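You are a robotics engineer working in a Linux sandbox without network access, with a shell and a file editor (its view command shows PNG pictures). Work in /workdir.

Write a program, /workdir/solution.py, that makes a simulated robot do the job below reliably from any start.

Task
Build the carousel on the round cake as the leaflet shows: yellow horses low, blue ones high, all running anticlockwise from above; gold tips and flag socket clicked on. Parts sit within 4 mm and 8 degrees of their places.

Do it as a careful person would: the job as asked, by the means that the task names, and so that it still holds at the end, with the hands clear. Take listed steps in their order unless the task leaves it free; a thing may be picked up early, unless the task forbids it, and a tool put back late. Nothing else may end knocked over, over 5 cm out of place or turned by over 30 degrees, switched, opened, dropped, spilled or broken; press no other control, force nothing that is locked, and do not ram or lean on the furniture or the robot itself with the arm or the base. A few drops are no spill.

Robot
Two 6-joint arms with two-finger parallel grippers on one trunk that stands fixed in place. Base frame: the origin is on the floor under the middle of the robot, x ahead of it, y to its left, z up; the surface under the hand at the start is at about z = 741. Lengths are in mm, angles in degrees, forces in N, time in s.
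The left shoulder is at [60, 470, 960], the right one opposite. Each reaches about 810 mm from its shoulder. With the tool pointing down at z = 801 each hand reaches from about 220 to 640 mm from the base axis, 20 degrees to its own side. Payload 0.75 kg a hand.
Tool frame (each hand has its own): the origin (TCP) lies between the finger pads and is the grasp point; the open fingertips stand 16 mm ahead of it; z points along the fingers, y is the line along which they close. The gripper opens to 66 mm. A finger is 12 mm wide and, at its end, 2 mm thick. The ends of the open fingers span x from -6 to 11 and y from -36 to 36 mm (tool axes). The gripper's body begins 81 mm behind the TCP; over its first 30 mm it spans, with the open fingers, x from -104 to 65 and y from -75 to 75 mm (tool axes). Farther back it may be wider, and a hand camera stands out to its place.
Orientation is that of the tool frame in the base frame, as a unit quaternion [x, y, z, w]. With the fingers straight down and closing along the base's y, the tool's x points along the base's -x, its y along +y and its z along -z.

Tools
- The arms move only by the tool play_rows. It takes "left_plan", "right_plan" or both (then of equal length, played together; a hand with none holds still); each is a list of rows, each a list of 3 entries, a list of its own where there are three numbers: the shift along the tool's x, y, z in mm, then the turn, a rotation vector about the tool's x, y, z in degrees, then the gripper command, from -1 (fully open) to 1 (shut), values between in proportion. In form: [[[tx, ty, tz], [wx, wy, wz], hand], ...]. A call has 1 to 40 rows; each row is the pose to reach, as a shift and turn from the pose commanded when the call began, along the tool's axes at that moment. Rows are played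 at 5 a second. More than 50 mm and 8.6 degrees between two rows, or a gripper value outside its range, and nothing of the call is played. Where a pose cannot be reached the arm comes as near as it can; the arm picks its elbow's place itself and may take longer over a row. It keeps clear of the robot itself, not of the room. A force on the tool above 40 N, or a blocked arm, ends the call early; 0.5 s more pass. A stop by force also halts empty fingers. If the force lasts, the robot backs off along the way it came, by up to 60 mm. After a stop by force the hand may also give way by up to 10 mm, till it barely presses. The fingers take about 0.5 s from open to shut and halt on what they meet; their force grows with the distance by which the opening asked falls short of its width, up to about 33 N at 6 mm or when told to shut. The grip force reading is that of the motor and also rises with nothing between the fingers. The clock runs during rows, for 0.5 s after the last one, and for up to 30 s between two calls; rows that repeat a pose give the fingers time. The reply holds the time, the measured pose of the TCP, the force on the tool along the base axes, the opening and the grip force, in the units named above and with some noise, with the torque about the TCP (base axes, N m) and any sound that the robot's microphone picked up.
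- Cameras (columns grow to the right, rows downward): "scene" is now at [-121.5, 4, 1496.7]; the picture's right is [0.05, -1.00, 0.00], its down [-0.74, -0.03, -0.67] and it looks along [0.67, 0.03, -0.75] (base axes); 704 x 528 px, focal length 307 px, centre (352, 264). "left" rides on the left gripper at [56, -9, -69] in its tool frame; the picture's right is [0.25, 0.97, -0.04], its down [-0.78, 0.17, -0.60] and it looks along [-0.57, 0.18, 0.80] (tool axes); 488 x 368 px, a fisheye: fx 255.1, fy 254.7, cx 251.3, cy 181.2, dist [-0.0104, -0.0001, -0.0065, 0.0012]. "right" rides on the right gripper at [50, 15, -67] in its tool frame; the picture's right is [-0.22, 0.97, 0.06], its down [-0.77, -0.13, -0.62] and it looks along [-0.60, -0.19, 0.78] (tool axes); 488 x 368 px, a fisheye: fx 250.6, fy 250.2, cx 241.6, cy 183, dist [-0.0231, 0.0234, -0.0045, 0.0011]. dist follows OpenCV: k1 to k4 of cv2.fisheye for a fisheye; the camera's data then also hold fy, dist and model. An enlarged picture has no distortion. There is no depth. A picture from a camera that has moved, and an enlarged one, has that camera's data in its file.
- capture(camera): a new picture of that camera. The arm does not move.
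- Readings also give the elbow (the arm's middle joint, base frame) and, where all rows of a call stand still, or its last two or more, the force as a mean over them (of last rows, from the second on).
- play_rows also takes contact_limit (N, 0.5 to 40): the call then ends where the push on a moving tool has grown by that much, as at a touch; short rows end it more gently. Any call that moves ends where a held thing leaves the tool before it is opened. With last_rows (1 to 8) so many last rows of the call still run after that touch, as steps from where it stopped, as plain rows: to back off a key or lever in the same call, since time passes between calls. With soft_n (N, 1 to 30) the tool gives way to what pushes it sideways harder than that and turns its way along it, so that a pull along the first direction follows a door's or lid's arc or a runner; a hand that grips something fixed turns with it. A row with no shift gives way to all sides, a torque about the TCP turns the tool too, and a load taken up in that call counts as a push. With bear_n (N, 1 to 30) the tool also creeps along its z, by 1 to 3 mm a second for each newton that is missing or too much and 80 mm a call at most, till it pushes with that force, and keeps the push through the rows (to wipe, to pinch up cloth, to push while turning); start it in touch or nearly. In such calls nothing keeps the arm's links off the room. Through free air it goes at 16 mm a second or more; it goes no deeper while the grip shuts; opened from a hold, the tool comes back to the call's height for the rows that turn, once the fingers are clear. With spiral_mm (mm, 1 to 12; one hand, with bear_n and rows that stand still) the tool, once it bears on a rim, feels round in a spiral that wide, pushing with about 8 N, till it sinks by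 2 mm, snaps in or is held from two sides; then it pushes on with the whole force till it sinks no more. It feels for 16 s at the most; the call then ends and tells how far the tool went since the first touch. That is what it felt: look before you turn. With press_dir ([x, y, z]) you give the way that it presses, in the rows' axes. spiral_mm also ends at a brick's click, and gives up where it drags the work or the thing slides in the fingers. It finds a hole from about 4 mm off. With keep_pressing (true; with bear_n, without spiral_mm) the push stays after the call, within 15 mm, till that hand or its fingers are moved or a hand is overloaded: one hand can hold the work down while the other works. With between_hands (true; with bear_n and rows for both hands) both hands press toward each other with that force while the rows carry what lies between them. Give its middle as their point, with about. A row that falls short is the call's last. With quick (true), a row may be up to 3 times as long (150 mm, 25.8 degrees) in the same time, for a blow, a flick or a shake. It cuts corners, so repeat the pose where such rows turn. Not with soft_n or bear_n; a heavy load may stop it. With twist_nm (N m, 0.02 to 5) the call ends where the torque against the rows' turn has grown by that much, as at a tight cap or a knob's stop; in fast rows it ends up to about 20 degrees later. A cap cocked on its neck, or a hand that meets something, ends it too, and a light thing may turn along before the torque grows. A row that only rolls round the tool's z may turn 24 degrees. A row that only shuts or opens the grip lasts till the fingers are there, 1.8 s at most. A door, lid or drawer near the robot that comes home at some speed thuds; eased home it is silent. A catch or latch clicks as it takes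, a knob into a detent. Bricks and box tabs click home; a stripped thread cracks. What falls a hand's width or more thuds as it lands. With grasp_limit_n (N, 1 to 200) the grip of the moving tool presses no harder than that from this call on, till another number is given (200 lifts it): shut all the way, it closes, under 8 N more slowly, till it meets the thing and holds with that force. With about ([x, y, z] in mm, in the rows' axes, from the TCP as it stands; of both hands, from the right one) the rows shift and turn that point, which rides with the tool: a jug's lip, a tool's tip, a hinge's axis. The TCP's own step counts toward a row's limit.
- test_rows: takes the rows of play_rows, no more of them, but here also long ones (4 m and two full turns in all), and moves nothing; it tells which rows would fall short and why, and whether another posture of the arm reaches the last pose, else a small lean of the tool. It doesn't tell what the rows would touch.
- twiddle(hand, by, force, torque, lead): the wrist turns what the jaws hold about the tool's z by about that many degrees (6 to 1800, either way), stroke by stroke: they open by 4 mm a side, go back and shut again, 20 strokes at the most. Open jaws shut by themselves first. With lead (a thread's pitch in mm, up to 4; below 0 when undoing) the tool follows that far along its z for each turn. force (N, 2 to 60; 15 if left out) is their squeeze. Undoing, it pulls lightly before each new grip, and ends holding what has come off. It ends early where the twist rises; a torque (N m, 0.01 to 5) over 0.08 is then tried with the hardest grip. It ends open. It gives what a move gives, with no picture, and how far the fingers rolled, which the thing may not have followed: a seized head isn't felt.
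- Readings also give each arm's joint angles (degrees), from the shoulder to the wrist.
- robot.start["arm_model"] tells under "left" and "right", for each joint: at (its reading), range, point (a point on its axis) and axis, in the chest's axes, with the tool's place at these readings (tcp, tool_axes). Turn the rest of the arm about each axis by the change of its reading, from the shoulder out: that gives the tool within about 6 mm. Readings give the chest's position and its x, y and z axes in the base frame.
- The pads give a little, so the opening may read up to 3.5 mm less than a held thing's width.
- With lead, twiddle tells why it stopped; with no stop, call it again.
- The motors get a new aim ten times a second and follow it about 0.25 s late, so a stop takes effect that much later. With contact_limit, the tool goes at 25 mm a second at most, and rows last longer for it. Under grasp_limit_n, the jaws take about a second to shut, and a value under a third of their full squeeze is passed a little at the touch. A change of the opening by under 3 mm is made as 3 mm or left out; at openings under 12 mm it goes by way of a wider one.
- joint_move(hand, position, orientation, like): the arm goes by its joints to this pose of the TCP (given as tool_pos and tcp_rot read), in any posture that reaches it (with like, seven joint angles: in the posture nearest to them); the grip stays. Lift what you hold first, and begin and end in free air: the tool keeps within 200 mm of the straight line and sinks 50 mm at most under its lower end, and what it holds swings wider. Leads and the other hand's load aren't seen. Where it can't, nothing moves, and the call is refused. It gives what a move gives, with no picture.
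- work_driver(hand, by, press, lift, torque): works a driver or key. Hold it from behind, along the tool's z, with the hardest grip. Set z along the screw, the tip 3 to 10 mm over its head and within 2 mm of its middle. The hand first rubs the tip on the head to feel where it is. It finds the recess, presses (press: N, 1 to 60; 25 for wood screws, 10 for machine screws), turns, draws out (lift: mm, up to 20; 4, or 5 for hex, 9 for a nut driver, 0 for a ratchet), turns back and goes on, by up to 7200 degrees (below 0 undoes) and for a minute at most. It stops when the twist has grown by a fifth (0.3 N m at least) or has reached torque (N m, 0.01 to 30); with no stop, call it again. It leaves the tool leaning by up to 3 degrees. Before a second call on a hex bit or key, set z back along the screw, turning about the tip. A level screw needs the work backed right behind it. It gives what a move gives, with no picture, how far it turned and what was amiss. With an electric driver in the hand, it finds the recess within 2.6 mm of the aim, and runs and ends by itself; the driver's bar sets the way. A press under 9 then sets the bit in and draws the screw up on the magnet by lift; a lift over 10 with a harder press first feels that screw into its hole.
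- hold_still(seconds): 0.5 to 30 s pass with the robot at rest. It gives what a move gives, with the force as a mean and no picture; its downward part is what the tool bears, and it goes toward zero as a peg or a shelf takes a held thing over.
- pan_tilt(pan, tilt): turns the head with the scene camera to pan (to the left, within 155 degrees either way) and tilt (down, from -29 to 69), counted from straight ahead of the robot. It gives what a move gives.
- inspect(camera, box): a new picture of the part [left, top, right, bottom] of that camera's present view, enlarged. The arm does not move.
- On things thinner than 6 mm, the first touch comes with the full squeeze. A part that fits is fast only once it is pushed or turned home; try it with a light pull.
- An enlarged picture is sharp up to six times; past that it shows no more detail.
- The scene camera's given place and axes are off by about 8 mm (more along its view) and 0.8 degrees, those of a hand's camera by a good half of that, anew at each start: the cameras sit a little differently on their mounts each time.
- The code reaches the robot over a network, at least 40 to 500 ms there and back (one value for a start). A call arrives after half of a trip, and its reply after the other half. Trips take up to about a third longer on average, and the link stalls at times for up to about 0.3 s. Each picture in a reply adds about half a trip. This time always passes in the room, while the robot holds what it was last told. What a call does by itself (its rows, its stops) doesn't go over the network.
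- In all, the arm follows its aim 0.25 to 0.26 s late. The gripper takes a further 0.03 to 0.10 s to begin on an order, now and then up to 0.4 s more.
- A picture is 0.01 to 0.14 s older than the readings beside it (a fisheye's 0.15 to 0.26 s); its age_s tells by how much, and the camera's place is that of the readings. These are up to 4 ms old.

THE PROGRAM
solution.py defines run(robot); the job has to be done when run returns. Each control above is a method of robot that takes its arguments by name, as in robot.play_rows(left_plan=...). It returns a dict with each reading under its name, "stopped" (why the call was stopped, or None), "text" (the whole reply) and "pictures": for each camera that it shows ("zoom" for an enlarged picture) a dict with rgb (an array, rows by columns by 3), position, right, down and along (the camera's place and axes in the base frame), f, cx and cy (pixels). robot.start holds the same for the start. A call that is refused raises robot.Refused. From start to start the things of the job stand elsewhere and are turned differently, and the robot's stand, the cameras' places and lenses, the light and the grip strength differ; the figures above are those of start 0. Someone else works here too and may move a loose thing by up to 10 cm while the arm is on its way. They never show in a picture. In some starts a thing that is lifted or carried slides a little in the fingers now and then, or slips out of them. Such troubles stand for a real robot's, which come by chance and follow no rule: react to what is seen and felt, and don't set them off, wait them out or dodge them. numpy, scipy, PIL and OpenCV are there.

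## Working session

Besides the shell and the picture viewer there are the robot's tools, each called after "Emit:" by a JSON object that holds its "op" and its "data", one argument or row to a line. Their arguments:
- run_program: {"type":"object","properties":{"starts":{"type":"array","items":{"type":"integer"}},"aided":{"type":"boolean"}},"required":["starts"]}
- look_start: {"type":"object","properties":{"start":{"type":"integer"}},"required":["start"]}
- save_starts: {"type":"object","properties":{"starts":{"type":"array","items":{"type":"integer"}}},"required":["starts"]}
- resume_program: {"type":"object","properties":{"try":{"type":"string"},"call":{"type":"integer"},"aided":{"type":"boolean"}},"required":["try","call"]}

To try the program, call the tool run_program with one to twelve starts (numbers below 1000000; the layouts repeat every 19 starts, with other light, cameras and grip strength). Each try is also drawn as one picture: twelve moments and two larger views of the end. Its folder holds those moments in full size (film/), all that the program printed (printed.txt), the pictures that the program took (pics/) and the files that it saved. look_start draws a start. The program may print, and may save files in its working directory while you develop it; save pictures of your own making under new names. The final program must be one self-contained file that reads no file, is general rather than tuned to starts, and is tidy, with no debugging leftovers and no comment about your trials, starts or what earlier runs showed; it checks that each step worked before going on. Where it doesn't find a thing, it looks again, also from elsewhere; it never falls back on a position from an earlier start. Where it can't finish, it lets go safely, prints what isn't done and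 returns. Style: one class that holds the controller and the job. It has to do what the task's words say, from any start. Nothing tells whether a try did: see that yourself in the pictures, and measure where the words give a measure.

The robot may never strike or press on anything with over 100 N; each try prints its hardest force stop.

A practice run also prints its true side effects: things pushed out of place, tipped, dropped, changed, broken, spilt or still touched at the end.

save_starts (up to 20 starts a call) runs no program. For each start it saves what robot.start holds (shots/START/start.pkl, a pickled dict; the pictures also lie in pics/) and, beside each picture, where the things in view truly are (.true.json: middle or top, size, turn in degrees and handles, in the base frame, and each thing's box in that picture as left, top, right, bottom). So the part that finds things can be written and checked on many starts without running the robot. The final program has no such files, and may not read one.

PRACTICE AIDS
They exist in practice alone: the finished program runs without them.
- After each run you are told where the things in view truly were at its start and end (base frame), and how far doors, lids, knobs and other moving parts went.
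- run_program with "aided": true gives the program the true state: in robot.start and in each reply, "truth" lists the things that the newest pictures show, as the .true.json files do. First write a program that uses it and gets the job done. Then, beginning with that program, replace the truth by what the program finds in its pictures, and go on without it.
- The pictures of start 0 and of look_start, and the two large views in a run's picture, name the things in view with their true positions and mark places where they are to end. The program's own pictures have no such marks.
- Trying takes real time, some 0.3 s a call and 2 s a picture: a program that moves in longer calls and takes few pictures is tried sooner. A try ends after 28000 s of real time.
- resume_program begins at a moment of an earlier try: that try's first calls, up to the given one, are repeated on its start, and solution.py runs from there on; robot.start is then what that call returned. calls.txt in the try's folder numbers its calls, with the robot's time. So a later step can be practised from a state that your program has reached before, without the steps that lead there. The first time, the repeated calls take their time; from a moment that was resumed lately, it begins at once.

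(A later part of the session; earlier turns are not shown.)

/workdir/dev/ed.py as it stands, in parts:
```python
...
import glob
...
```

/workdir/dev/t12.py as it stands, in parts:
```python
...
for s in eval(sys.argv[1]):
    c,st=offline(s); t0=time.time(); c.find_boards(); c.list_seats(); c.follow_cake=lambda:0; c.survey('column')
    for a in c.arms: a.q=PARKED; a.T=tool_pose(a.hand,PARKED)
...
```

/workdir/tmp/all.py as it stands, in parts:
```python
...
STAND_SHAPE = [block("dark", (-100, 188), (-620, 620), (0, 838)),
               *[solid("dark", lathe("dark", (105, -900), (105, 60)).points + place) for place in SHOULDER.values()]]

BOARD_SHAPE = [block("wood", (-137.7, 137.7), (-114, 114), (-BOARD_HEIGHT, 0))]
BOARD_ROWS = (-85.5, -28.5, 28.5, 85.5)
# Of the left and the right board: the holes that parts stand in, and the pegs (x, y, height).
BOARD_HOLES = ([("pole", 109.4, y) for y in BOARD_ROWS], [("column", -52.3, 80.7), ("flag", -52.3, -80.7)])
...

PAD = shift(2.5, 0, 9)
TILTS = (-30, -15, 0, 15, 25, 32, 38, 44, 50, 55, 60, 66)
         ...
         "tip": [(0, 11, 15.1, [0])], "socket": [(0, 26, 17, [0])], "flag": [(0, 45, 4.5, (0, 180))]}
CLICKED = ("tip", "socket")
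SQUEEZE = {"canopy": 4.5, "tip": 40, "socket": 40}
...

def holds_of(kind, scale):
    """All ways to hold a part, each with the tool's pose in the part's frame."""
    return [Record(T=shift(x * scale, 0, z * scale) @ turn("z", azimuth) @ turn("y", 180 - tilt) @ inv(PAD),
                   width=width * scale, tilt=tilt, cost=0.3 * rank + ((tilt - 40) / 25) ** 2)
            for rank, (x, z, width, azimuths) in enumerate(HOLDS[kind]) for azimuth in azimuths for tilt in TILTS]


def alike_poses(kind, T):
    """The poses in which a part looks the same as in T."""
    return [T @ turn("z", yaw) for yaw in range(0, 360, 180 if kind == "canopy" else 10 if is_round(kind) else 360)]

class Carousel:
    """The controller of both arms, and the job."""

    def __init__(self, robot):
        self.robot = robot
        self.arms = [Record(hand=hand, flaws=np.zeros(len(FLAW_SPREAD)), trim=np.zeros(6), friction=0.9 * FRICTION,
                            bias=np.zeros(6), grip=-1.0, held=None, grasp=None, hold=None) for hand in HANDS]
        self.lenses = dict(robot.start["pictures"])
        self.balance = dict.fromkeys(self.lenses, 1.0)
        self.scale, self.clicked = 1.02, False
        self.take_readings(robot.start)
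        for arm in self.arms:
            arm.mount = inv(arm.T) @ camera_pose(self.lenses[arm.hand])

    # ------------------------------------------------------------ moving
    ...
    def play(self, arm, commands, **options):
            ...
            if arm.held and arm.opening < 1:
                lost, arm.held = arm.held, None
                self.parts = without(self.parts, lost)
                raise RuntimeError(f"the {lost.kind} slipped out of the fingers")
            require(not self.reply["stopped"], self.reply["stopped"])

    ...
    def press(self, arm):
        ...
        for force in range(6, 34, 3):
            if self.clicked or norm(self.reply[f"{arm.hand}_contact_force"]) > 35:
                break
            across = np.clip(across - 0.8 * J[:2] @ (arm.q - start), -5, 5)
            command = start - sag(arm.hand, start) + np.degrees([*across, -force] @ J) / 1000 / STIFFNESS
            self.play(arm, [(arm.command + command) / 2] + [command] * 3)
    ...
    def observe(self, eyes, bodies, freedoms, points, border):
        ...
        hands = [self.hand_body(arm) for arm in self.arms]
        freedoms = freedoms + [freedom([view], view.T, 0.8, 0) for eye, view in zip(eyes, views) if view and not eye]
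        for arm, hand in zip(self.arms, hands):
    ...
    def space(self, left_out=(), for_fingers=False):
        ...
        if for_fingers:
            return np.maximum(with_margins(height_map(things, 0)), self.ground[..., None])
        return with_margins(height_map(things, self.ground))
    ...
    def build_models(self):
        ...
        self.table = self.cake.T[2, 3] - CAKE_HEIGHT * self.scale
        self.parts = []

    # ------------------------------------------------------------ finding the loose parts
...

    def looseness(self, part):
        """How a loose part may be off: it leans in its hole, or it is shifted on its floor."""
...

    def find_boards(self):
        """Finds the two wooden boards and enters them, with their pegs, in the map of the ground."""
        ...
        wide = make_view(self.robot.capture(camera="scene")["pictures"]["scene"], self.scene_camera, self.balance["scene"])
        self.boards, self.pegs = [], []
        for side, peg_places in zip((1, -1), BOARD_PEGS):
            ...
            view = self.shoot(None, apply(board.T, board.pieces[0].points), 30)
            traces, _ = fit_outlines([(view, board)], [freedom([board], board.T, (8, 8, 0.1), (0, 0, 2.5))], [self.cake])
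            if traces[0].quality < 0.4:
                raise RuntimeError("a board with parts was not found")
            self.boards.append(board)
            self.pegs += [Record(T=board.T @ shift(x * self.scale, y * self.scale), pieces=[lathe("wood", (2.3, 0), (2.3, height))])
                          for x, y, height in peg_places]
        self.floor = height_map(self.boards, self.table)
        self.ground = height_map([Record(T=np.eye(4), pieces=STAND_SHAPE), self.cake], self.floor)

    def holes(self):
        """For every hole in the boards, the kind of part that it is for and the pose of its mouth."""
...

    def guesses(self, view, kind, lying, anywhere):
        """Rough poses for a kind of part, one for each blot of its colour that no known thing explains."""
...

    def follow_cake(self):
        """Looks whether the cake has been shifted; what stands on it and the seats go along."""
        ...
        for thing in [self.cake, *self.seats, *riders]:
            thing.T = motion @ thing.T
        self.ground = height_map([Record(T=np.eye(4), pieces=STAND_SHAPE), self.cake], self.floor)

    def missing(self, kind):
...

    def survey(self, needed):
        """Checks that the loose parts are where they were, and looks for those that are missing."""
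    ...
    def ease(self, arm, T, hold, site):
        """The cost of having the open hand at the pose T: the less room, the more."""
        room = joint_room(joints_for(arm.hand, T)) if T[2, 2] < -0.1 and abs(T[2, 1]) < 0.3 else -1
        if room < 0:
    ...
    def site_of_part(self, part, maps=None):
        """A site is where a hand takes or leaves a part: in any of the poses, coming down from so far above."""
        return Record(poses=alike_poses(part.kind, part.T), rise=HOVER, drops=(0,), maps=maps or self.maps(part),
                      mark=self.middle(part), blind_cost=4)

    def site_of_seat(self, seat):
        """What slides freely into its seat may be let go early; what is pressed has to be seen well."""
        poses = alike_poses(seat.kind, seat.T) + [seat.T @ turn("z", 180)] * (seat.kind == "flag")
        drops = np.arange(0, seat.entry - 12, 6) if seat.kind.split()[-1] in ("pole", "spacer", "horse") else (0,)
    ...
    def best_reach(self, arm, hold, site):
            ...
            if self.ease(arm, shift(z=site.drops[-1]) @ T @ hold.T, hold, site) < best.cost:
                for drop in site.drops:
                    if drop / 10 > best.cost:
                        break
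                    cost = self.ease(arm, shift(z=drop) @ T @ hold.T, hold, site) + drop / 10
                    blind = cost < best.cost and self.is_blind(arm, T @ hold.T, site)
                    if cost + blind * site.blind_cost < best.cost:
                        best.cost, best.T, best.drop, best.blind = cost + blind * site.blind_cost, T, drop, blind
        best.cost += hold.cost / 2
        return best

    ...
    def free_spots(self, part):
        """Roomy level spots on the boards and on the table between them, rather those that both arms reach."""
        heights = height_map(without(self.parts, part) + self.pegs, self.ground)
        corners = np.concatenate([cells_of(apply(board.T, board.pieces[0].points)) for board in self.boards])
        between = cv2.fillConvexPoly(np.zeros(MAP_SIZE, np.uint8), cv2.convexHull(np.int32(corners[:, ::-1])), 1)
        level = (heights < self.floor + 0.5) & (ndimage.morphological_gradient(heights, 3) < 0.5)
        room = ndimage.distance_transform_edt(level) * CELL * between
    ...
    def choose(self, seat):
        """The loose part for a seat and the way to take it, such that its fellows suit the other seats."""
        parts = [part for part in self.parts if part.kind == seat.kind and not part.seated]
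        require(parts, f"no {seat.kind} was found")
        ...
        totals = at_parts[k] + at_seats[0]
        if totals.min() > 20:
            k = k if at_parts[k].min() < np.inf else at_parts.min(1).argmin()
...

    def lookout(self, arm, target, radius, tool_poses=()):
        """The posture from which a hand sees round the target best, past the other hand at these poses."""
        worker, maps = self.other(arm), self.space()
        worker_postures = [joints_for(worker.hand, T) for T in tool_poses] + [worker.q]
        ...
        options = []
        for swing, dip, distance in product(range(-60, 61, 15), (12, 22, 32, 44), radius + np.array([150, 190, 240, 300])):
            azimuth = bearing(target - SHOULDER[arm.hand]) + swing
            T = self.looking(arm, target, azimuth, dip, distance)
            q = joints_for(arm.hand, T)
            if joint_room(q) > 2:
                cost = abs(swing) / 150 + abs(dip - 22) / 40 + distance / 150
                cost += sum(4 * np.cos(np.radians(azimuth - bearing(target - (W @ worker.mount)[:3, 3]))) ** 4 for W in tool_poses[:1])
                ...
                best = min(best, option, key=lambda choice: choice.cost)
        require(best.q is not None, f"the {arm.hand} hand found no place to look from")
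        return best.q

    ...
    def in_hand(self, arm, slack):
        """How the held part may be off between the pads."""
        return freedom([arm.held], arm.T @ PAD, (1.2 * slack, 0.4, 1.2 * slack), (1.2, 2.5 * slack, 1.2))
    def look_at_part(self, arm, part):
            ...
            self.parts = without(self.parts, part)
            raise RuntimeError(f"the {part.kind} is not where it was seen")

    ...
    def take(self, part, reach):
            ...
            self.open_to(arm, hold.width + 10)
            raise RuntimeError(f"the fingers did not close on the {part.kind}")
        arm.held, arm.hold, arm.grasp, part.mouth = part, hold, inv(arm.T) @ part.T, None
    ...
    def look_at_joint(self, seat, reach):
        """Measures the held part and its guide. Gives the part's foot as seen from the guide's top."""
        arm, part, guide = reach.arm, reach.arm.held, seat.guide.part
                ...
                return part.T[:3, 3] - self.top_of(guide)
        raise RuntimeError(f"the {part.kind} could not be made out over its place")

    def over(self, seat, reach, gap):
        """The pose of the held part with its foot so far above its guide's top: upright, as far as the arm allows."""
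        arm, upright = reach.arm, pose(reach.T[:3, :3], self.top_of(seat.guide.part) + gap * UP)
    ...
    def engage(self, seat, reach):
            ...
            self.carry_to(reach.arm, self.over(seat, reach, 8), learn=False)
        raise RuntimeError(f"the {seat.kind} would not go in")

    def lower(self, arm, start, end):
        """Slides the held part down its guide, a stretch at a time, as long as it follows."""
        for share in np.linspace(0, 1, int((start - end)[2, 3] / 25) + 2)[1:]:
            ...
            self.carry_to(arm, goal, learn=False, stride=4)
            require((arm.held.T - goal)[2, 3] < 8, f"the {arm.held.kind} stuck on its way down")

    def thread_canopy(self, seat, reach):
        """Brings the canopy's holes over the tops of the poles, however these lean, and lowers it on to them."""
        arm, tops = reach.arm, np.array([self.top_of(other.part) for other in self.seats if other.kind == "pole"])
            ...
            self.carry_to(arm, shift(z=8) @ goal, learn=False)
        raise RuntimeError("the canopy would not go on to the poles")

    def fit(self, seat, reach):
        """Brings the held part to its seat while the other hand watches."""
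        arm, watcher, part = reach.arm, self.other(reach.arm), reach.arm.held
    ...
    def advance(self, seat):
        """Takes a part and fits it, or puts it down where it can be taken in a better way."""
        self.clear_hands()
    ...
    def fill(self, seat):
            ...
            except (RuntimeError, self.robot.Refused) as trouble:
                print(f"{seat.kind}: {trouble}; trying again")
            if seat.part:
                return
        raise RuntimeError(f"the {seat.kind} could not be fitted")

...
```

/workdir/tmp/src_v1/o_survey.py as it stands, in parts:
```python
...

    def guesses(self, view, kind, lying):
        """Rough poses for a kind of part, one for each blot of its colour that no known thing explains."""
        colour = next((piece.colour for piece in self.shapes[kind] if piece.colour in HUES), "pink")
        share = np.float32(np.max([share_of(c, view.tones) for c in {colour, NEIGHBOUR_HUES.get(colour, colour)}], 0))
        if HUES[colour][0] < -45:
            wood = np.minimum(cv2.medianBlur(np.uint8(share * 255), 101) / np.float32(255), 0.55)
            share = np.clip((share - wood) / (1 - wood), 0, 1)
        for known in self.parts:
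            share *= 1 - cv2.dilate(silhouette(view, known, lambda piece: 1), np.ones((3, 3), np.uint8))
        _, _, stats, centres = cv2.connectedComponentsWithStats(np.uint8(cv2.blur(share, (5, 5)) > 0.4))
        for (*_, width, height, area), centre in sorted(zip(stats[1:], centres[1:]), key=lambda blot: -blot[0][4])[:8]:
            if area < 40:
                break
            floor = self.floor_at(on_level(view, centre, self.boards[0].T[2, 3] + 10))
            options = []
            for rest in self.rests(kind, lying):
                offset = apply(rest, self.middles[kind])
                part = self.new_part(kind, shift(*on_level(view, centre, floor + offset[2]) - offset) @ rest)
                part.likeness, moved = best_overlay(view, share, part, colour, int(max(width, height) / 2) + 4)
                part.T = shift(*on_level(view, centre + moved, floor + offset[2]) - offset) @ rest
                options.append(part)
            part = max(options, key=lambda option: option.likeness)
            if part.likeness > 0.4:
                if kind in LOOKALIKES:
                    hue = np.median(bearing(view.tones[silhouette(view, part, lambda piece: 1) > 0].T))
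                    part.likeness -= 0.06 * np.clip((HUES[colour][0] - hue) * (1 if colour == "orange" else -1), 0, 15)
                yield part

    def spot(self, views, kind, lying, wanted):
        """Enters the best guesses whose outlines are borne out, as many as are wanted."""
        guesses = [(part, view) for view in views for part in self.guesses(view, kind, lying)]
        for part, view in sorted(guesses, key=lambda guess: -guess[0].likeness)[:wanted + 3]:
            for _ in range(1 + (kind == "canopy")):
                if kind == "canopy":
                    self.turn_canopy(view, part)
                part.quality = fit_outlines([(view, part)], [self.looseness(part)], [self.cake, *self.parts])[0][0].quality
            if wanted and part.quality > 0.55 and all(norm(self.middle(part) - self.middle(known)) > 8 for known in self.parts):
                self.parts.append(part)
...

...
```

View /workdir/tmp/a.png

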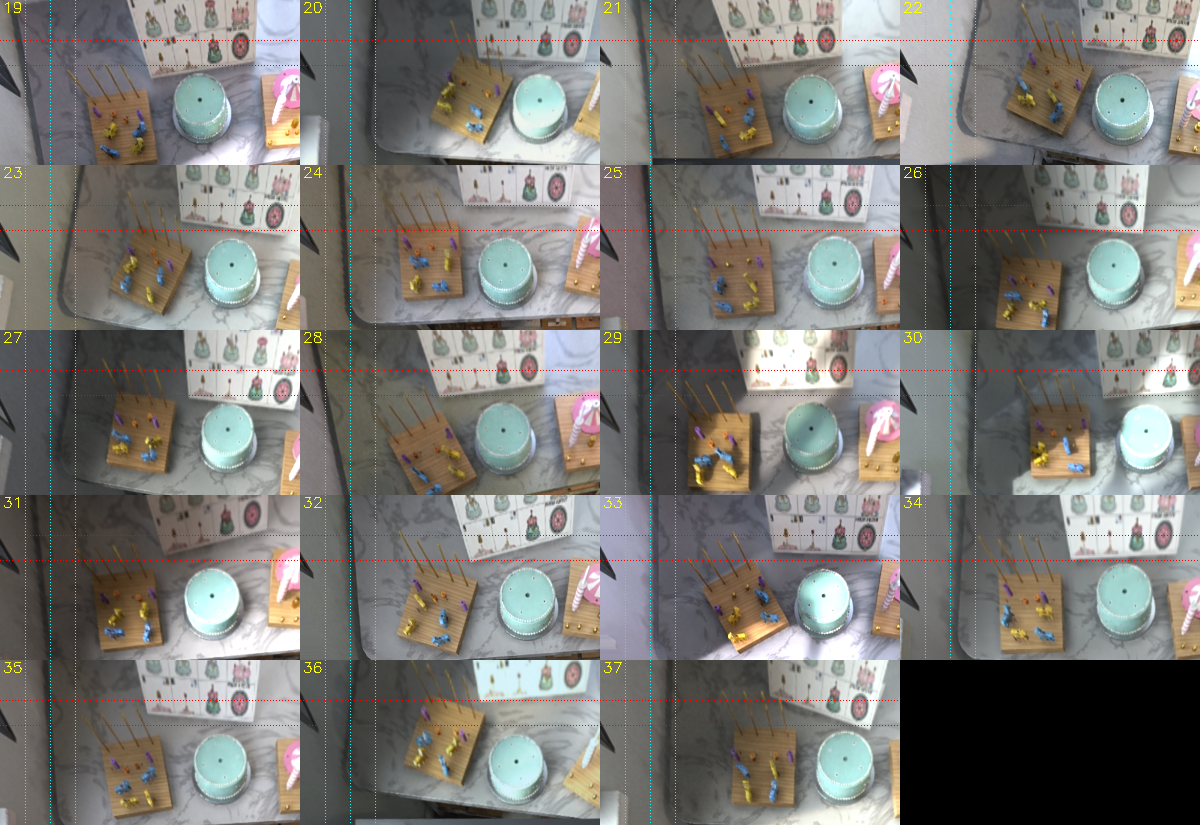

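```bash
cd /workdir/dev; python - <<'E'
from ed import *
# ---- shapes, holds
sub('c','''for place in SHOULDER.values()]]
''','''for place in SHOULDER.values()]]
# The hands stay out of the room beside the robot, and out of that behind the cake, where the leaflet leans.
SIDES_SHAPE = [block("dark", (-100, 1000), (690 * side, 900 * side), (0, 1400)) for side in (-1, 1)]
BACKDROP_SHAPE = [slab("dark", 660, (150, 0), (220, 320), (800, 320), (800, 0))]
''')
between('f','CLICKED =','CLICKED =' if 0 else 'SQUEEZE','''# The same for a part that lies on its side, and how far the fingertips may then reach past that point.
LYING_TILTS = (-75, -60, -45, 45, 60, 75, 90)
LYING_HORSE_HOLD = (-5, 19, 48, (90, 270), 4)
LYING_HOLDS = {"column": (0, 100, 27, [0], 7), "pole": (0, 95, 5.7, [0], 3), "short spacer": (0, 7, 16.2, [0], 6),
               "tall spacer": (0, 22, 16.2, [0], 6), "yellow horse": LYING_HORSE_HOLD, "blue horse": LYING_HORSE_HOLD,
               "tip": (0, 7, 15.1, [0], 6), "socket": (0, 23, 17, [0], 7), "flag": (2, 43.2, 19, (90, 270), 2.5)}
CLICKED = ("tip", "socket")
''')
between('f','def holds_of',None,'''def holds_of(kind, scale):
    """All ways to hold a part, each with the tool's pose in the part's frame."""
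    def hold(x, z, width, azimuth, tilt, depth, cost):
        T = shift(x * scale, 0, z * scale) @ turn("z", azimuth) @ turn("y", 180 - tilt) @ shift(-PAD[0, 3], 0, depth - FINGERTIP)
        return Record(T=T, width=width * scale, tilt=tilt, cost=cost + ((tilt - 40) / 25) ** 2 / (1 + cost // 4))

    holds = [hold(x, z, width, azimuth, tilt, FINGERTIP - PAD[2, 3], 0.3 * rank)
             for rank, (x, z, width, azimuths) in enumerate(HOLDS[kind]) for azimuth, tilt in product(azimuths, TILTS)]
    if kind in LYING_HOLDS:
        x, z, width, azimuths, depth = LYING_HOLDS[kind]
        holds += [hold(x, z, width, azimuth, tilt, depth, 24) for azimuth, tilt in product(azimuths, LYING_TILTS)]
    return holds


def is_upright(T):
    return abs(T[2, 2]) > 0.9


def alike_poses(kind, T, height):
    """The poses in which a part looks the same as in T."""
    either_way_up = kind.split()[-1] in ("pole", "spacer") and not is_upright(T)
    ends = [T] + [T @ shift(z=height) @ turn("x", 180)] * either_way_up
    return [end @ turn("z", yaw) for end in ends for yaw in range(0, 360, 180 if kind == "canopy" else 10 if is_round(kind) else 360)]

''')
sub('f','PAD = shift(2.5, 0, 9)','PAD, FINGERTIP = shift(2.5, 0, 9), 16')
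# ---- controller
sub('m','''                lost, arm.held = arm.held, None
                self.parts = without(self.parts, lost)
                raise RuntimeError(f"the {lost.kind} slipped out of the fingers")''','''                part, arm.held = arm.held, None
                self.lose(part)
                raise RuntimeError(f"the {part.kind} slipped out of the fingers")''')
sub('m','freedom([view], view.T, 0.8, 0)','freedom([view], view.T, 0.3, 0)')
sub('m','''        self.scale, self.clicked = 1.02, False
''','''        self.scale, self.clicked, self.setbacks = 1.02, False, 0
        self.parts, self.lost, self.seats = [], [], []
''')
sub('n','''        self.parts = []
''','')
sub('n','self.ground[..., None])','self.ground[..., None] - 1.5)')
# ---- survey
between('o','    def looseness','    def find_boards','''    def points_of(self, part):
        return apply(part.T, self.skins[part.kind])

    def lose(self, part):
        self.parts = without(self.parts, part)
        self.lost.append(part)

    def looseness(self, part, slack=1):
        """How a part may be off: it has play in its seat, it leans in its hole, or it is shifted on its floor."""
        yaw = 1.5 if part.kind == "canopy" else 0 if is_upright(part.T) and is_round(part.kind) else 12 if part.kind == "flag" else 6
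        if part.seated:
            pivot = shift(*part.T[:2, 3], max(part.T[2, 3], self.cake.T[2, 3] - 15))
            return freedom([part], pivot, (0.8, 0.8, 2 * slack), (1.5, 1.5, yaw * slack))
        if part.mouth is not None:
            return freedom([part], part.mouth, (1.2, 1.2, 0.4), (2.5, 2.5, yaw))
        return freedom([part], shift(*self.middle(part)), (1.5 * slack, 1.5 * slack, 0.2), (0, 0, yaw * slack))

    def map_ground(self):
        """Maps the floors that parts can rest on, and the ground: all fixed things that the hands keep off."""
        discs = [Record(T=part.T, pieces=part.pieces[:1]) for part in self.parts if part.kind == "canopy" and part.seated]
        self.floor = height_map([*self.boards, self.cake, *discs], self.table)
        self.levels = [self.top_of(thing)[2] for thing in (*discs, self.cake, self.boards[0])]
        backdrop = height_map([Record(T=shift(*self.cake.T[:2, 3], self.table), pieces=BACKDROP_SHAPE)], 0)
        backdrop[cv2.dilate(height_map(self.boards, 0), np.ones((41, 41))) > 0] = 0
        fixed = [Record(T=np.eye(4), pieces=STAND_SHAPE + SIDES_SHAPE), *self.boards, self.cake]
        self.ground = height_map(fixed, np.maximum(backdrop, self.table))

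    def floor_behind(self, view, pixel):
        """The height of the floor under a thing that is seen at this pixel; None if that is out of bounds."""
        for level in self.levels + [self.table]:
            cell = tuple(cells_of(on_level(view, pixel, level + 10)))
            if self.floor[cell] > level - 3:
                return level if self.ground[cell] < level + 20 else None

''')
sub('o','''        self.floor = height_map(self.boards, self.table)
        self.ground = height_map([Record(T=np.eye(4), pieces=STAND_SHAPE), self.cake], self.floor)

    def holes''','''        self.boards, self.pegs = boards, pegs
        self.map_ground()

    def holes''')
sub('o','        self.boards, self.pegs = [], []','        boards, pegs = [], []')
sub('o','''            if traces[0].quality < 0.4:
                raise RuntimeError("a board with parts was not found")
            self.boards.append(board)
            self.pegs += [Record(T=board.T @ shift(x * self.scale, y * self.scale), pieces=[lathe("wood", (2.3, 0), (2.3, height))])
                          for x, y, height in peg_places]''','''            require(traces[0].quality > 0.4, "a board with parts was not found")
            boards.append(board)
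            pegs += [Record(T=board.T @ shift(x * self.scale, y * self.scale), pieces=[lathe("wood", (2.3, 0), (2.3, height))])
                     for x, y, height in peg_places]''')
sub('o','(0, 0, 2.5))], [self.cake])','(0, 0, 2.5))], [self.cake, *self.parts])')
between('o','    def guesses','    def follow_cake','''    def guesses(self, view, kind, lying):
        """Rough poses for a kind of part, one for each blot of its colour that no known thing explains."""
        colour = next((piece.colour for piece in self.shapes[kind] if piece.colour in HUES), "pink")
        share = np.float32(np.max([share_of(c, view.tones) for c in {colour, NEIGHBOUR_HUES.get(colour, colour)}], 0))
        if HUES[colour][0] < -45:
            wood = np.minimum(cv2.medianBlur(np.uint8(share * 255), 101) / np.float32(255), 0.55)
            share = np.clip((share - wood) / (1 - wood), 0, 1)
        for known in self.parts:
            share *= 1 - cv2.dilate(silhouette(view, known, lambda piece: 1), np.ones((3, 3), np.uint8))
        blots = cv2.morphologyEx(np.uint8(cv2.blur(share, (5, 5)) > 0.4), cv2.MORPH_CLOSE, np.ones([25 if kind == "column" else 1] * 2))
        _, _, stats, centres = cv2.connectedComponentsWithStats(blots)
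        rests = self.rests(kind, lying, 4 if kind in ("pole", "column") else 10)
        for (*_, width, height, area), centre in sorted(zip(stats[1:], centres[1:]), key=lambda blot: -blot[0][4])[:10]:
            floor = self.floor_behind(view, centre)
            if area < 40 or floor is None or not rests:
                continue
            options = []
            for rest in rests:
                offset = apply(rest, self.middles[kind])
                part = self.new_part(kind, shift(*on_level(view, centre, floor + offset[2]) - offset) @ rest)
                part.likeness, moved = best_overlay(view, share, part, colour, int(max(width, height) / 2) + 4)
                part.T = shift(*on_level(view, centre + moved, floor + offset[2]) - offset) @ rest
                options.append(part)
            part = max(options, key=lambda option: option.likeness)
            part.likeness -= 0.12 * sum(lost.kind == kind and norm(difference(lost.T, part.T)[:3]) < 6 for lost in self.lost)
            if part.likeness > 0.4:
                if kind in LOOKALIKES:
                    hue = np.median(bearing(view.tones[silhouette(view, part, lambda piece: 1) > 0].T))
                    part.likeness -= 0.06 * np.clip((HUES[colour][0] - hue) * (1 if colour == "orange" else -1), 0, 15)
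                yield part

    def spot(self, views, kind, also_lying):
        """The guesses whose outlines are borne out, the best first, as many as are missing."""
        guesses = [(part, view) for view in views for lying in range(1 + also_lying) for part in self.guesses(view, kind, lying)]
        guesses = sorted(guesses, key=lambda guess: -guess[0].likeness)[:(self.missing(kind) + 3) * (1 + also_lying)]
        for part, view in guesses:
            for _ in range(1 + (kind == "canopy")):
                if kind == "canopy":
                    self.turn_canopy(view, part)
                part.quality = fit_outlines([(view, part)], [self.looseness(part)], [self.cake, *self.parts])[0][0].quality
        found = []
        for part, _ in sorted(guesses, key=lambda guess: -guess[0].likeness - guess[0].quality / 2 - 0.05 * is_upright(guess[0].T)):
            if part.quality > 0.55 and all(norm(self.middle(part) - self.middle(known)) > 10 for known in self.parts + found):
                found.append(part)
        return found[:self.missing(kind)]

''')
sub('o','''            thing.T = motion @ thing.T
        self.ground = height_map([Record(T=np.eye(4), pieces=STAND_SHAPE), self.cake], self.floor)
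''','''            thing.T = motion @ thing.T
        self.map_ground()
''')
between('o','    def survey',None,'''    def loose(self, kind):
        return [part for part in self.parts if part.kind == kind and not part.seated]

    def survey(self):
        """Checks that the loose parts are where they were, and looks on the boards for those that are missing."""
        views = [self.shoot(None, apply(board.T, np.r_[board.pieces[0].points, [(110, 0, 130)]]), 20) for board in self.boards]
        for part in [part for part in self.parts if not part.seated]:
            points = self.points_of(part)
            view = next((view for view in views if in_picture(view, project(view, points)).all()), None) or self.shoot(None, points, 60)
            trace = fit_outlines([(view, part)], [self.looseness(part)], [self.cake, *self.boards, *self.parts])[0][0]
            if trace.quality < 0.45 and trace.count >= 12:
                self.lose(part)
        for kind, mouth in self.holes():
            if self.missing(kind) and all(norm((part.T - mouth)[:2, 3]) > 8 for part in self.parts):
                self.parts += filter(None, [self.spot_in_hole(views[kind != "pole"], kind, mouth)])
        for kind in filter(self.missing, KIT):
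            self.parts += self.spot(views, kind, any(part.kind == kind for part in self.lost))

    def search(self, kind):
        """Looks for missing parts all over the table: with the head and then, if none is at hand, with the hands."""
        middle = np.r_[self.cake.T[:2, 3], self.table + 30]
        last = next((part.T[:3, 3] for part in self.lost[::-1] if part.kind == kind), middle)
        places = sorted((middle + (x, y, 0) for x, y in product((-90, 90), range(-500, 501, 200))), key=lambda place: norm(place - last))
        for place in [np.r_[last[:2], middle[2]], *places]:
            if self.missing(kind):
                self.parts += self.spot([self.shoot(None, place, 150)], kind, True)
        if not self.loose(kind):
            self.find_boards()
            self.survey()
        for place in places:
            arm = self.arms[int(place[1] < 0)]
            post = None if self.loose(kind) else self.lookout(arm, place, 100, dip=56)
            if post is not None:
                self.open_to(arm, 66)
                self.travel(arm, post)
                self.parts += self.spot([self.shoot(arm, place, 140)], kind, True)
                self.clear_hands()

''')
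# ---- planning
sub('p','T[2, 2] < -0.1 and','T[2, 2] < 0.1 and')
sub('p','poses=alike_poses(part.kind, part.T), rise=HOVER, drops=(0,), maps=maps or self.maps(part),\n                      mark','poses=alike_poses(part.kind, part.T, self.height(part.kind)), rise=HOVER, drops=(0,),\n                      maps=maps or self.maps(part), mark')
sub('p','alike_poses(seat.kind, seat.T)','alike_poses(seat.kind, seat.T, 0)')
between('p','                for drop in site.drops:','        best.cost += hold','''                for drop in site.drops:
                    cost = drop / 10 + (drop / 40) ** 3
                    if cost > best.cost:
                        break
                    cost += self.ease(arm, shift(z=drop) @ T @ hold.T, hold, site)
                    blind = cost < best.cost and self.is_blind(arm, T @ hold.T, site)
                    if cost + blind * site.blind_cost < best.cost:
                        best.cost, best.T, best.drop, best.blind = cost + blind * site.blind_cost, T, drop, blind
''')
sub('p','without(self.parts, part) + self.pegs, self.ground)','without(self.parts, part) + self.pegs + self.lost[-3:], self.ground)')
sub('p','level = (heights < self.floor + 0.5) &','level = (heights < np.minimum(self.floor, self.levels[-1]) + 0.5) &')
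sub('p','parts = [part for part in self.parts if part.kind == seat.kind and not part.seated]','parts = self.loose(seat.kind)')
sub('p','totals.min() > 20','totals.min() > 16')
sub('p','''tool_poses=()):
        """The posture from which a hand sees round the target best, past the other hand at these poses."""
        worker, maps = self.other(arm), self.space()''','''tool_poses=(), dip=22):
        """The posture from which a hand sees round the target best, past the other hand at these poses.

        After a setback the choice is varied. Gives None if there is no such posture."""
        worker, maps, chance = self.other(arm), self.space(), np.random.default_rng(self.setbacks)''')
sub('p','''        for swing, dip, distance in product(range(-60, 61, 15), (12, 22, 32, 44), radius''','''        for swing, slope, distance in product(range(-60, 61, 15), (12, 22, 32, 44, 56), radius''')
sub('p','azimuth, dip, distance)','azimuth, slope, distance)')
sub('p','abs(dip - 22) / 40 + distance / 150','abs(slope - dip) / 40 + distance / 150 + min(self.setbacks, 3) * chance.random()')
sub('p','''        require(best.q is not None, f"the {arm.hand} hand found no place to look from")
''','')
E
cat > ../src/q_work.py <<'E'

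    # ------------------------------------------------------------ taking a part and putting it down

    def settle(self, arm, T, tolerance):
        """Steps toward the pose T, which is that of the held part if there is one, until it is near enough."""
        grasp = arm.grasp if arm.held else np.eye(4)
        for _ in range(5):
            self.step(arm, T @ inv(grasp))
            if norm(difference(T, arm.T @ grasp)[:3] / tolerance) < 1:
                break

    def carry_to(self, arm, T, **options):
        self.step(arm, T @ inv(arm.grasp), **options)

    def in_hand(self, arm, slack):
        """How the held part may be off between the pads."""
        return freedom([arm.held], arm.T @ PAD, (1.2 * slack, 0.4, 1.2 * slack), (1.2, 2.5 * slack, 1.2))

    def look_at_part(self, arm, part):
        """Measures a part from close by, and makes sure that no other pose explains the picture better."""
        quality = self.observe([arm], [part], [self.looseness(part)], self.points_of(part), 10)[0, 0]
        if quality < 0.7 and not part.seated:
            self.parts = without(self.parts, part)
            rivals = self.spot([self.shoot(arm, self.points_of(part), 70)], part.kind, True)
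            rivals = [rival for rival in rivals if rival.quality > quality + 0.1]
            if quality < 0.55 or any(is_upright(rival.T) != is_upright(part.T) for rival in rivals):
                self.lose(part)
                self.parts += rivals
                raise RuntimeError(f"the {part.kind} is not where it was seen")
            self.parts.append(part)

    def look_in_hand(self, arm):
        """Measures how the part sits between the pads; False if it cannot be made out."""
        part, grasp = arm.held, arm.grasp
        for slack in (1, 3, 7):
            if self.observe([arm], [part], [self.in_hand(arm, slack)], self.points_of(part), 8 * slack)[0, 0] > 0.55:
                return True
            arm.grasp, part.T = grasp, arm.T @ grasp
        return False

    def grip(self, part, reach):
        """Comes down on the part, looking twice, and closes the fingers on it."""
        arm, hold, part.T = reach.arm, reach.hold, reach.T
        arm.hold = self.last_hold = hold
        self.open_to(arm, max(50, hold.width + 10))
        self.travel(arm, self.reading_for(arm, shift(z=HOVER) @ part.T @ hold.T))
        self.look_at_part(arm, part)
        self.open_to(arm, hold.width + 10)
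        self.step(arm, shift(z=25) @ part.T @ hold.T)
        self.step(arm, shift(z=6) @ part.T @ hold.T)
        self.look_at_part(arm, part)
        self.settle(arm, part.T @ hold.T, (1.2, 1.2, 1.5))
        self.open_to(arm, 0, grasp_limit_n=SQUEEZE.get(part.kind, 22))
        if arm.opening < 1 or abs(arm.opening + 1.6 - hold.width) > max(3, hold.width / 8):
            self.open_to(arm, hold.width + 10)
            raise RuntimeError(f"the fingers did not close on the {part.kind}")
        arm.held, arm.grasp = part, inv(arm.T) @ part.T
        arm.grasp[1, 3] -= (arm.grasp @ hold.T @ PAD)[1, 3]

    def take(self, part, reach):
        self.grip(part, reach)
        part.mouth, part.mishaps = None, 0
        self.step(reach.arm, shift(z=HOVER) @ reach.arm.T, learn=False)

    def let_go(self, arm):
        arm.held = None
        self.open_to(arm, arm.hold.width + 10)
        self.withdraw(arm)

    def present_hold(self, arm):
        """The hold as it was planned or, if the part has slid far in the fingers, as it is."""
        slide = difference(arm.grasp @ arm.hold.T @ PAD, PAD)
        if norm(slide / [4, 4, 4, 6, 6, 6]) < 1:
            return arm.hold
        return Record(T=inv(arm.grasp), width=arm.hold.width, cost=0)

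    def put_down(self, arm, at_seat):
        """Sets the held part down on a free spot, if possible on one from which it can go on to its seat."""
        part, hold, best = arm.held, self.present_hold(arm), Record(cost=np.inf)
        for site in self.stages(part, at_seat)[0]:
            site.drops = (0, 4, 10, 20)
            reach = self.best_reach(arm, hold, site)
            reach.cost += min(site.onward, 200) + getattr(reach, "drop", 0)
            best = min(best, reach, key=lambda choice: choice.cost)
        require(best.cost < np.inf, f"there is no free spot for the {part.kind}")
        T = shift(z=best.drop) @ best.T
        self.travel(arm, self.reading_for(arm, shift(z=30) @ T @ inv(arm.grasp)))
        self.look_in_hand(arm)
        self.carry_to(arm, shift(z=8) @ T)
        self.carry_to(arm, shift(z=-1.5) @ T, learn=False, stride=3)
        part.T = shift(*(part.T - T)[:2, 3]) @ best.T
        self.let_go(arm)

    # ------------------------------------------------------------ fitting a part

    def top_of(self, part):
        return apply(part.T, UP * max(piece.points[:, 2].max() for piece in part.pieces))

    def sway(self, seat, slack):
        """How a seat's guide may be off. The canopy hides the column's top, so that stays as it was last seen."""
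        guide, scope = seat.guide.part, 0.15 if seat.kind == "canopy" else 1
        tall = self.top_of(guide)[2] > self.cake.T[2, 3] + 20
        lean, lift = (1.0, slack ** 2) if tall else (0.2, 1)
        return freedom([guide], shift(*guide.T[:2, 3], self.cake.T[2, 3] - 15),
                       0.4 * scope * np.array([1, 1, lift]), (lean * scope, lean * scope, 0))

    def look_at_joint(self, seat, reach):
        """Measures the held part and its guide. Gives the part's foot as seen from the guide's top."""
        arm, part, guide = reach.arm, reach.arm.held, seat.guide.part
        eyes = [arm, self.other(arm)] + [None] * (reach.blind or seat.kind in ("column", "pole", "canopy"))
        for slack in (1, 3):
            points = np.r_[[self.top_of(guide) - 10 * UP], self.points_of(part)[self.skins[part.kind][:, 2] < 55]]
            qualities = self.observe(eyes, [part, guide], [self.in_hand(arm, slack), self.sway(seat, slack)], points, 10 * slack)
            if qualities[0].max() > 0.55 and (qualities[1].max() > 0.55 or part.T[2, 3] < self.top_of(guide)[2]):
                return part.T[:3, 3] - self.top_of(guide)
        raise RuntimeError(f"the {part.kind} could not be made out over its place")

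    def over(self, seat, reach, gap):
        """The pose of the held part with its foot so far above its guide's top: upright, as far as the arm allows."""
        arm, upright = reach.arm, pose(reach.T[:3, :3], self.top_of(seat.guide.part) + gap * UP)
        as_planned = difference(upright @ reach.hold.T, upright @ inv(arm.grasp)) * [0, 0, 0, 1, 1, 1]
        leaning = [nudged(upright, as_planned * share) for share in np.linspace(0, 1, 5)]
        return next((T for T in leaning if joint_room(joints_for(arm.hand, T @ inv(arm.grasp))) > 0), leaning[-1])

    def near_over(self, seat, reach, gap):
        """Like over, but a slight lean is left as it is, since turning the hand unsettles the arm."""
        goal = self.over(seat, reach, gap)
        lean = difference(reach.arm.held.T, goal) * [0, 0, 0, 1, 1, 1]
        allowed = 2 if self.height(seat.kind) < 38 else 0.6
        return nudged(goal, lean * allowed / max(norm(lean), allowed))

    def engage(self, seat, reach):
        """Lines the part up with its guide and lowers it until it has entered; a tight fit only has to be centred.

        After two misses it tries a little to the side."""
        arm, misses, waits, lowered = reach.arm, 0, 0, False
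        while misses < 6 and waits < 10:
            aim = circle(1.3 * (misses > 1), 0, 90 * misses)
            offset = self.look_at_joint(seat, reach) - aim
            aside, gap = norm(offset[:2]), offset[2]
            if seat.kind in CLICKED and (self.clicked or aside < 4 and gap < -1.5 or lowered and aside < 1.3):
                return
            if aside < 2 and gap < -3.2 or aside < 4.5 and gap < -4.5:
                return
            if lowered and (gap > -1.5 or aside > 2):
                self.carry_to(arm, self.near_over(seat, reach, 8), learn=False)
                misses, waits, lowered = misses + 1, 0, False
                continue
            lowered = lowered or aside < 0.7 + 0.07 * waits and gap < 7.5
            if lowered:
                self.carry_to(arm, shift(*aim) @ self.near_over(seat, reach, -6.5), learn=False, stride=3)
            else:
                self.settle(arm, shift(*aim) @ self.near_over(seat, reach, 4.5), (0.7, 0.7, 5))
            waits += 1
        raise RuntimeError(f"the {seat.kind} would not go in")

    def lower(self, arm, start, end):
        """Slides the held part down its guide, a stretch at a time, as long as it follows."""
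        for share in np.linspace(0, 1, int(abs(start - end)[2, 3] / 25) + 2)[1:]:
            goal = nudged(start, difference(end, start) * share)
            self.carry_to(arm, goal, learn=False, stride=4)
            require((arm.held.T - goal)[2, 3] < 8, f"the {arm.held.kind} stuck on its way down")

    def thread_canopy(self, seat, reach):
        """Brings the canopy's holes over the tops of the poles, however these lean, and lowers it on to them."""
        arm, tops = reach.arm, np.array([self.top_of(other.part) for other in self.seats if other.kind == "pole"])
        level = pose(reach.T[:3, :3], [*reach.T[:2, 3], tops[:, 2].mean()])

        def placed(x):
            return nudged(level, np.r_[x[:2], 0, 0, 0, x[2]])

        best = least_squares(lambda x: np.r_[cdist(tops, apply(placed(x), RINGS * self.scale)).min(1) ** 2, x[:2]], np.zeros(3)).x
        self.lower(arm, arm.held.T, shift(z=8) @ placed(best))
        for change in [(0, 0, 0), (0, 0, 1.5), (0, 0, -1.5), *circle(1.5, 0, range(0, 360, 90))]:
            goal = placed(best + change)
            self.look_at_joint(seat, reach)
            self.settle(arm, shift(z=4) @ goal, (1, 1, 3))
            self.carry_to(arm, shift(z=-8) @ goal, learn=False, stride=3)
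            self.look_at_joint(seat, reach)
            if (arm.held.T - level)[2, 3] < -4:
                return shift(z=-8) @ goal
            self.carry_to(arm, shift(z=8) @ goal, learn=False)
        raise RuntimeError("the canopy would not go on to the poles")

    def watch(self, arm, target, radius, tool_poses=()):
        """Takes a free hand to where it sees the target."""
        post = self.lookout(arm, target, radius, tool_poses)
        if post is None or self.route(arm, post) is None:
            self.clear_hands()
            post = self.lookout(arm, target, radius, tool_poses)
        require(post is not None, f"the {arm.hand} hand found no place to look from")
        self.open_to(arm, 66)
        self.travel(arm, post)

    def insert(self, seat, reach, end):
        arm, self.clicked = reach.arm, False
        self.engage(seat, reach)
        if seat.kind in CLICKED:
            self.press(arm)
            require(self.clicked or self.look_at_joint(seat, reach)[2] < -1.5, f"the {seat.kind} did not click on")
        else:
            self.lower(arm, self.thread_canopy(seat, reach) if seat.kind == "canopy" else self.over(seat, reach, -6.5), end)

    def fit(self, seat, reach):
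        """Brings the held part to its seat while the other hand watches."""
        arm, part, mark = reach.arm, reach.arm.held, self.top_of(seat.guide.part)
        end = shift(z=reach.drop + 1) @ reach.T
        stops = [T @ inv(arm.grasp) for T in (self.over(seat, reach, 4), self.over(seat, reach, 50), end)]
        self.watch(self.other(arm), *((mark - 50 * UP, 90) if seat.kind == "canopy" else (mark, 8)), stops)
        self.travel(arm, self.reading_for(arm, self.over(seat, reach, 15) @ inv(arm.grasp)))
        try:
            self.insert(seat, reach, end)
        except RuntimeError:
            if arm.held:
                raise
            self.parts.append(self.lost.pop())  # What slips out here may well have dropped into its seat.
        part.T = seat.T = reach.T
        part.seated, seat.part, seat.checked = True, part, False
        self.let_go(arm)

    # ------------------------------------------------------------ checking

    def check_seat(self, seat):
        """Measures a part that was just fitted, if need be from other places. If it is not there, the seat is empty."""
        part = seat.part
        for slack in (1, 2, 6):
            part.T = seat.T
            eyes = self.arms + [None] * (slack > 1)
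            if self.observe(eyes, [part], [self.looseness(part, slack)], self.points_of(part), 8 * slack).max() > 0.6:
                seat.checked = True
                return
            if slack == 1:
                self.clear_hands()
                for arm in self.arms:
                    self.watch(arm, self.middle(part), 15)
        seat.part = None
        self.lose(part)
        raise RuntimeError(f"the {seat.kind} is not in its place")

    def review(self):
        """Measures all that stands on the cake, with the head and the free hands."""
        parts = [seat.part for seat in self.seats if seat.part]
        eyes = [arm for arm in self.arms if not arm.held]
        for arm in eyes:
            self.watch(arm, self.cake.T[:3, 3] + 40 * UP, 110)
        self.observe([*eyes, None], parts, [self.looseness(part) for part in parts], np.concatenate(list(map(self.points_of, parts))), 5)
        self.clear_hands()

    def sits_badly(self, seat):
        error = difference(seat.part.T, seat.T)
        return error[2] > 4.5 or not is_round(seat.kind) and abs(error[5]) > 5.5

    def correct(self, seat):
        """Takes hold of a part that sits badly, and presses it home or turns it right."""
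        part, right = seat.part, seat.T @ inv(seat.part.T)
        site = self.site_of_part(part, self.maps(part, seat.guide.part))
        reaches = [reach for reach in self.reaches(seat.kind, site)
                   if reach.cost < np.inf and self.ease(reach.arm, right @ reach.T @ reach.hold.T, reach.hold, site) < np.inf]
        require(reaches, f"no hand can set the {seat.kind} right")
        reach = min(reaches, key=lambda choice: choice.cost)
        self.grip(part, reach)
        self.clicked, seat.checked = False, False
        try:
            if seat.kind in CLICKED:
                self.press(reach.arm)
            else:
                self.carry_to(reach.arm, shift(z=1) @ right @ reach.T, learn=False, stride=3)
        finally:
            self.let_go(reach.arm)

    # ------------------------------------------------------------ the job

    def advance(self, seat):
        """Takes a part and fits it, or puts it down where it can be taken in a better way."""
        if not any(arm.held for arm in self.arms):
            self.survey()
            if self.missing(seat.kind):
                self.search(seat.kind)
            self.take(*self.choose(seat))
        arm = next(arm for arm in self.arms if arm.held)
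        seen, site = self.look_in_hand(arm), self.site_of_seat(seat)
        reach = self.best_reach(arm, self.present_hold(arm), site)
        patience = 2 * seen + 1 if self.rests(seat.kind, False, 90) else 4 * seen + 1
        if reach.cost < np.inf and arm.held.mishaps < patience:
            arm.held.mishaps += 1
            self.fit(seat, reach)
        else:
            self.put_down(arm, self.costs(seat.kind, [site])[0])

    def fill(self, seat):
        """Works on a seat until its part is seen to sit well. A part that stays a little off is left so."""
        self.setbacks = corrections = 0
        for _ in range(24):
            try:
                if seat.part and not seat.checked:
                    self.check_seat(seat)
                if seat.part and (corrections == 3 or not self.sits_badly(seat)):
                    return
                self.clear_hands()
                self.follow_cake()
                if seat.part:
                    corrections += 1
                    self.correct(seat)
                    continue
                if seat.kind == "canopy" and self.setbacks:
                    self.review()
                self.advance(seat)
            except (RuntimeError, self.robot.Refused) as trouble:
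                print(f"{seat.kind}: {trouble}")
                self.setbacks += 1
                self.last_hold.cost += 2
                if self.setbacks == 9:
                    break
        raise RuntimeError(f"the {seat.kind} could not be fitted")

    def inspect_and_mend(self):
        """Looks over what has been built, and sets right what has been knocked out of true."""
        for self.setbacks in range(3):
            try:
                self.clear_hands()
                self.follow_cake()
                self.review()
                break
            except (RuntimeError, self.robot.Refused) as trouble:
                print(f"review: {trouble}")
        for seat in self.seats:
            if seat.part:
                self.fill(seat)

    def prepare(self):
        self.calibrate()
        self.build_models()
        self.find_boards()
        self.list_seats()

    def assemble(self):
        for seat in self.seats:
            if seat.kind == "canopy" and not seat.part:
                self.inspect_and_mend()
            self.fill(seat)
        self.inspect_and_mend()

    def leave(self):
        """Puts down what is still held and takes the hands away."""
        for _ in range(3):
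            try:
                self.clear_hands()
                for arm in self.arms:
                    if arm.held:
                        self.put_down(arm, 0)
                        self.clear_hands()
                return
            except (RuntimeError, self.robot.Refused) as trouble:
                print(f"leaving: {trouble}")

    def build(self):
        try:
            self.prepare()
            self.assemble()
        except (RuntimeError, self.robot.Refused) as trouble:
            print(f"Giving up: {trouble}.")
        if not self.seats:
            print("Not done: nothing has been built.")
            return
        self.leave()
        faults = [f"a {seat.kind} {'sits badly' if seat.part else 'is not fitted'}"
                  for seat in self.seats if not seat.part or self.sits_badly(seat)]
        print(f"Not done: {'; '.join(faults)}." if faults else "The carousel is built.")
E
python - <<'E'
from ed import *
sub('m','self.setbacks = 1.02, False, 0','self.setbacks, self.last_hold = 1.02, False, 0, Record(cost=0)')
sub('m','''            across = np.clip(across - 0.8 * J[:2] @ (arm.q - start), -5, 5)
''','''            across = np.clip(across - 0.8 * drift, -5, 5)
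''')
sub('m','''            if self.clicked or norm(''','''            drift = J[:2] @ (arm.q - start)
            if self.clicked or norm(drift) > 8 or norm(''')
E
sed -i "s/c.survey('column')/c.survey()/" t12.py; (python t12.py 'range(19,29)' > ../tmp/o1 2>&1 & python t12.py 'range(29,38)' > ../tmp/o2 2>&1; wait); cat ../tmp/o1 ../tmp/o2
```

```text
19 36s {} taL50d48c12 blL44[STAGE 7s]c99
20 38s {} shL32[STAGE 6s]c99 yeL32[STAGE 6s]c99
21 32s {} shL38d42c11 yeL55d36c14
22 40s {} taL32[STAGE 6s]c99 blL15[STAGE 7s]c99
23 47s {} taL38[STAGE 7s]c99 blL15[STAGE 8s]c99 blL32[STAGE 7s]c99
24 35s {} shL38d36c11 yeL15[STAGE 5s]c99 tiR44[STAGE 4s]c99
25 42s {} taL44[STAGE 7s]c99 shR50d90c25 blL15[STAGE 6s]c99
26 43s {} shL32d78c21 yeL25[STAGE 7s]c99
27 48s {} poL50d6c13 taL38[STAGE 7s]c99 blL38[STAGE 8s]c99 blL44[STAGE 8s]c99
28 31s {} shL32d30c9
29 40s {} taL38[STAGE 7s]c99 yeL-30d12c15 blL32[STAGE 8s]c99
30 40s {'yellow horse': 1} poL50d6c13 taL38[STAGE 7s]c99 yellow horse[FAIL seat 2 takes []] blL32[STAGE 6s]c99
31 37s {} taL44d42c10 blL38[STAGE 6s]c99
32 42s {} shL25[STAGE 7s]c99 yeL32[STAGE 7s]c99
33 46s {} taL38d66c24 shR25[STAGE 7s]c99 blL44[STAGE 6s]c99
34 53s {} poL60d6c14 taL38[STAGE 7s]c99 shL55d60c16 blL38[STAGE 8s]c99 blL44[STAGE 8s]c99 tiR38[STAGE 5s]c99
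35 37s {} taL44d42c11 blL38[STAGE 7s]c99
36 33s {} taL44d42c11
37 46s {} shL32[STAGE 7s]c99 yeL38[STAGE 7s]c99 yeL38[STAGE 7s]c99
```

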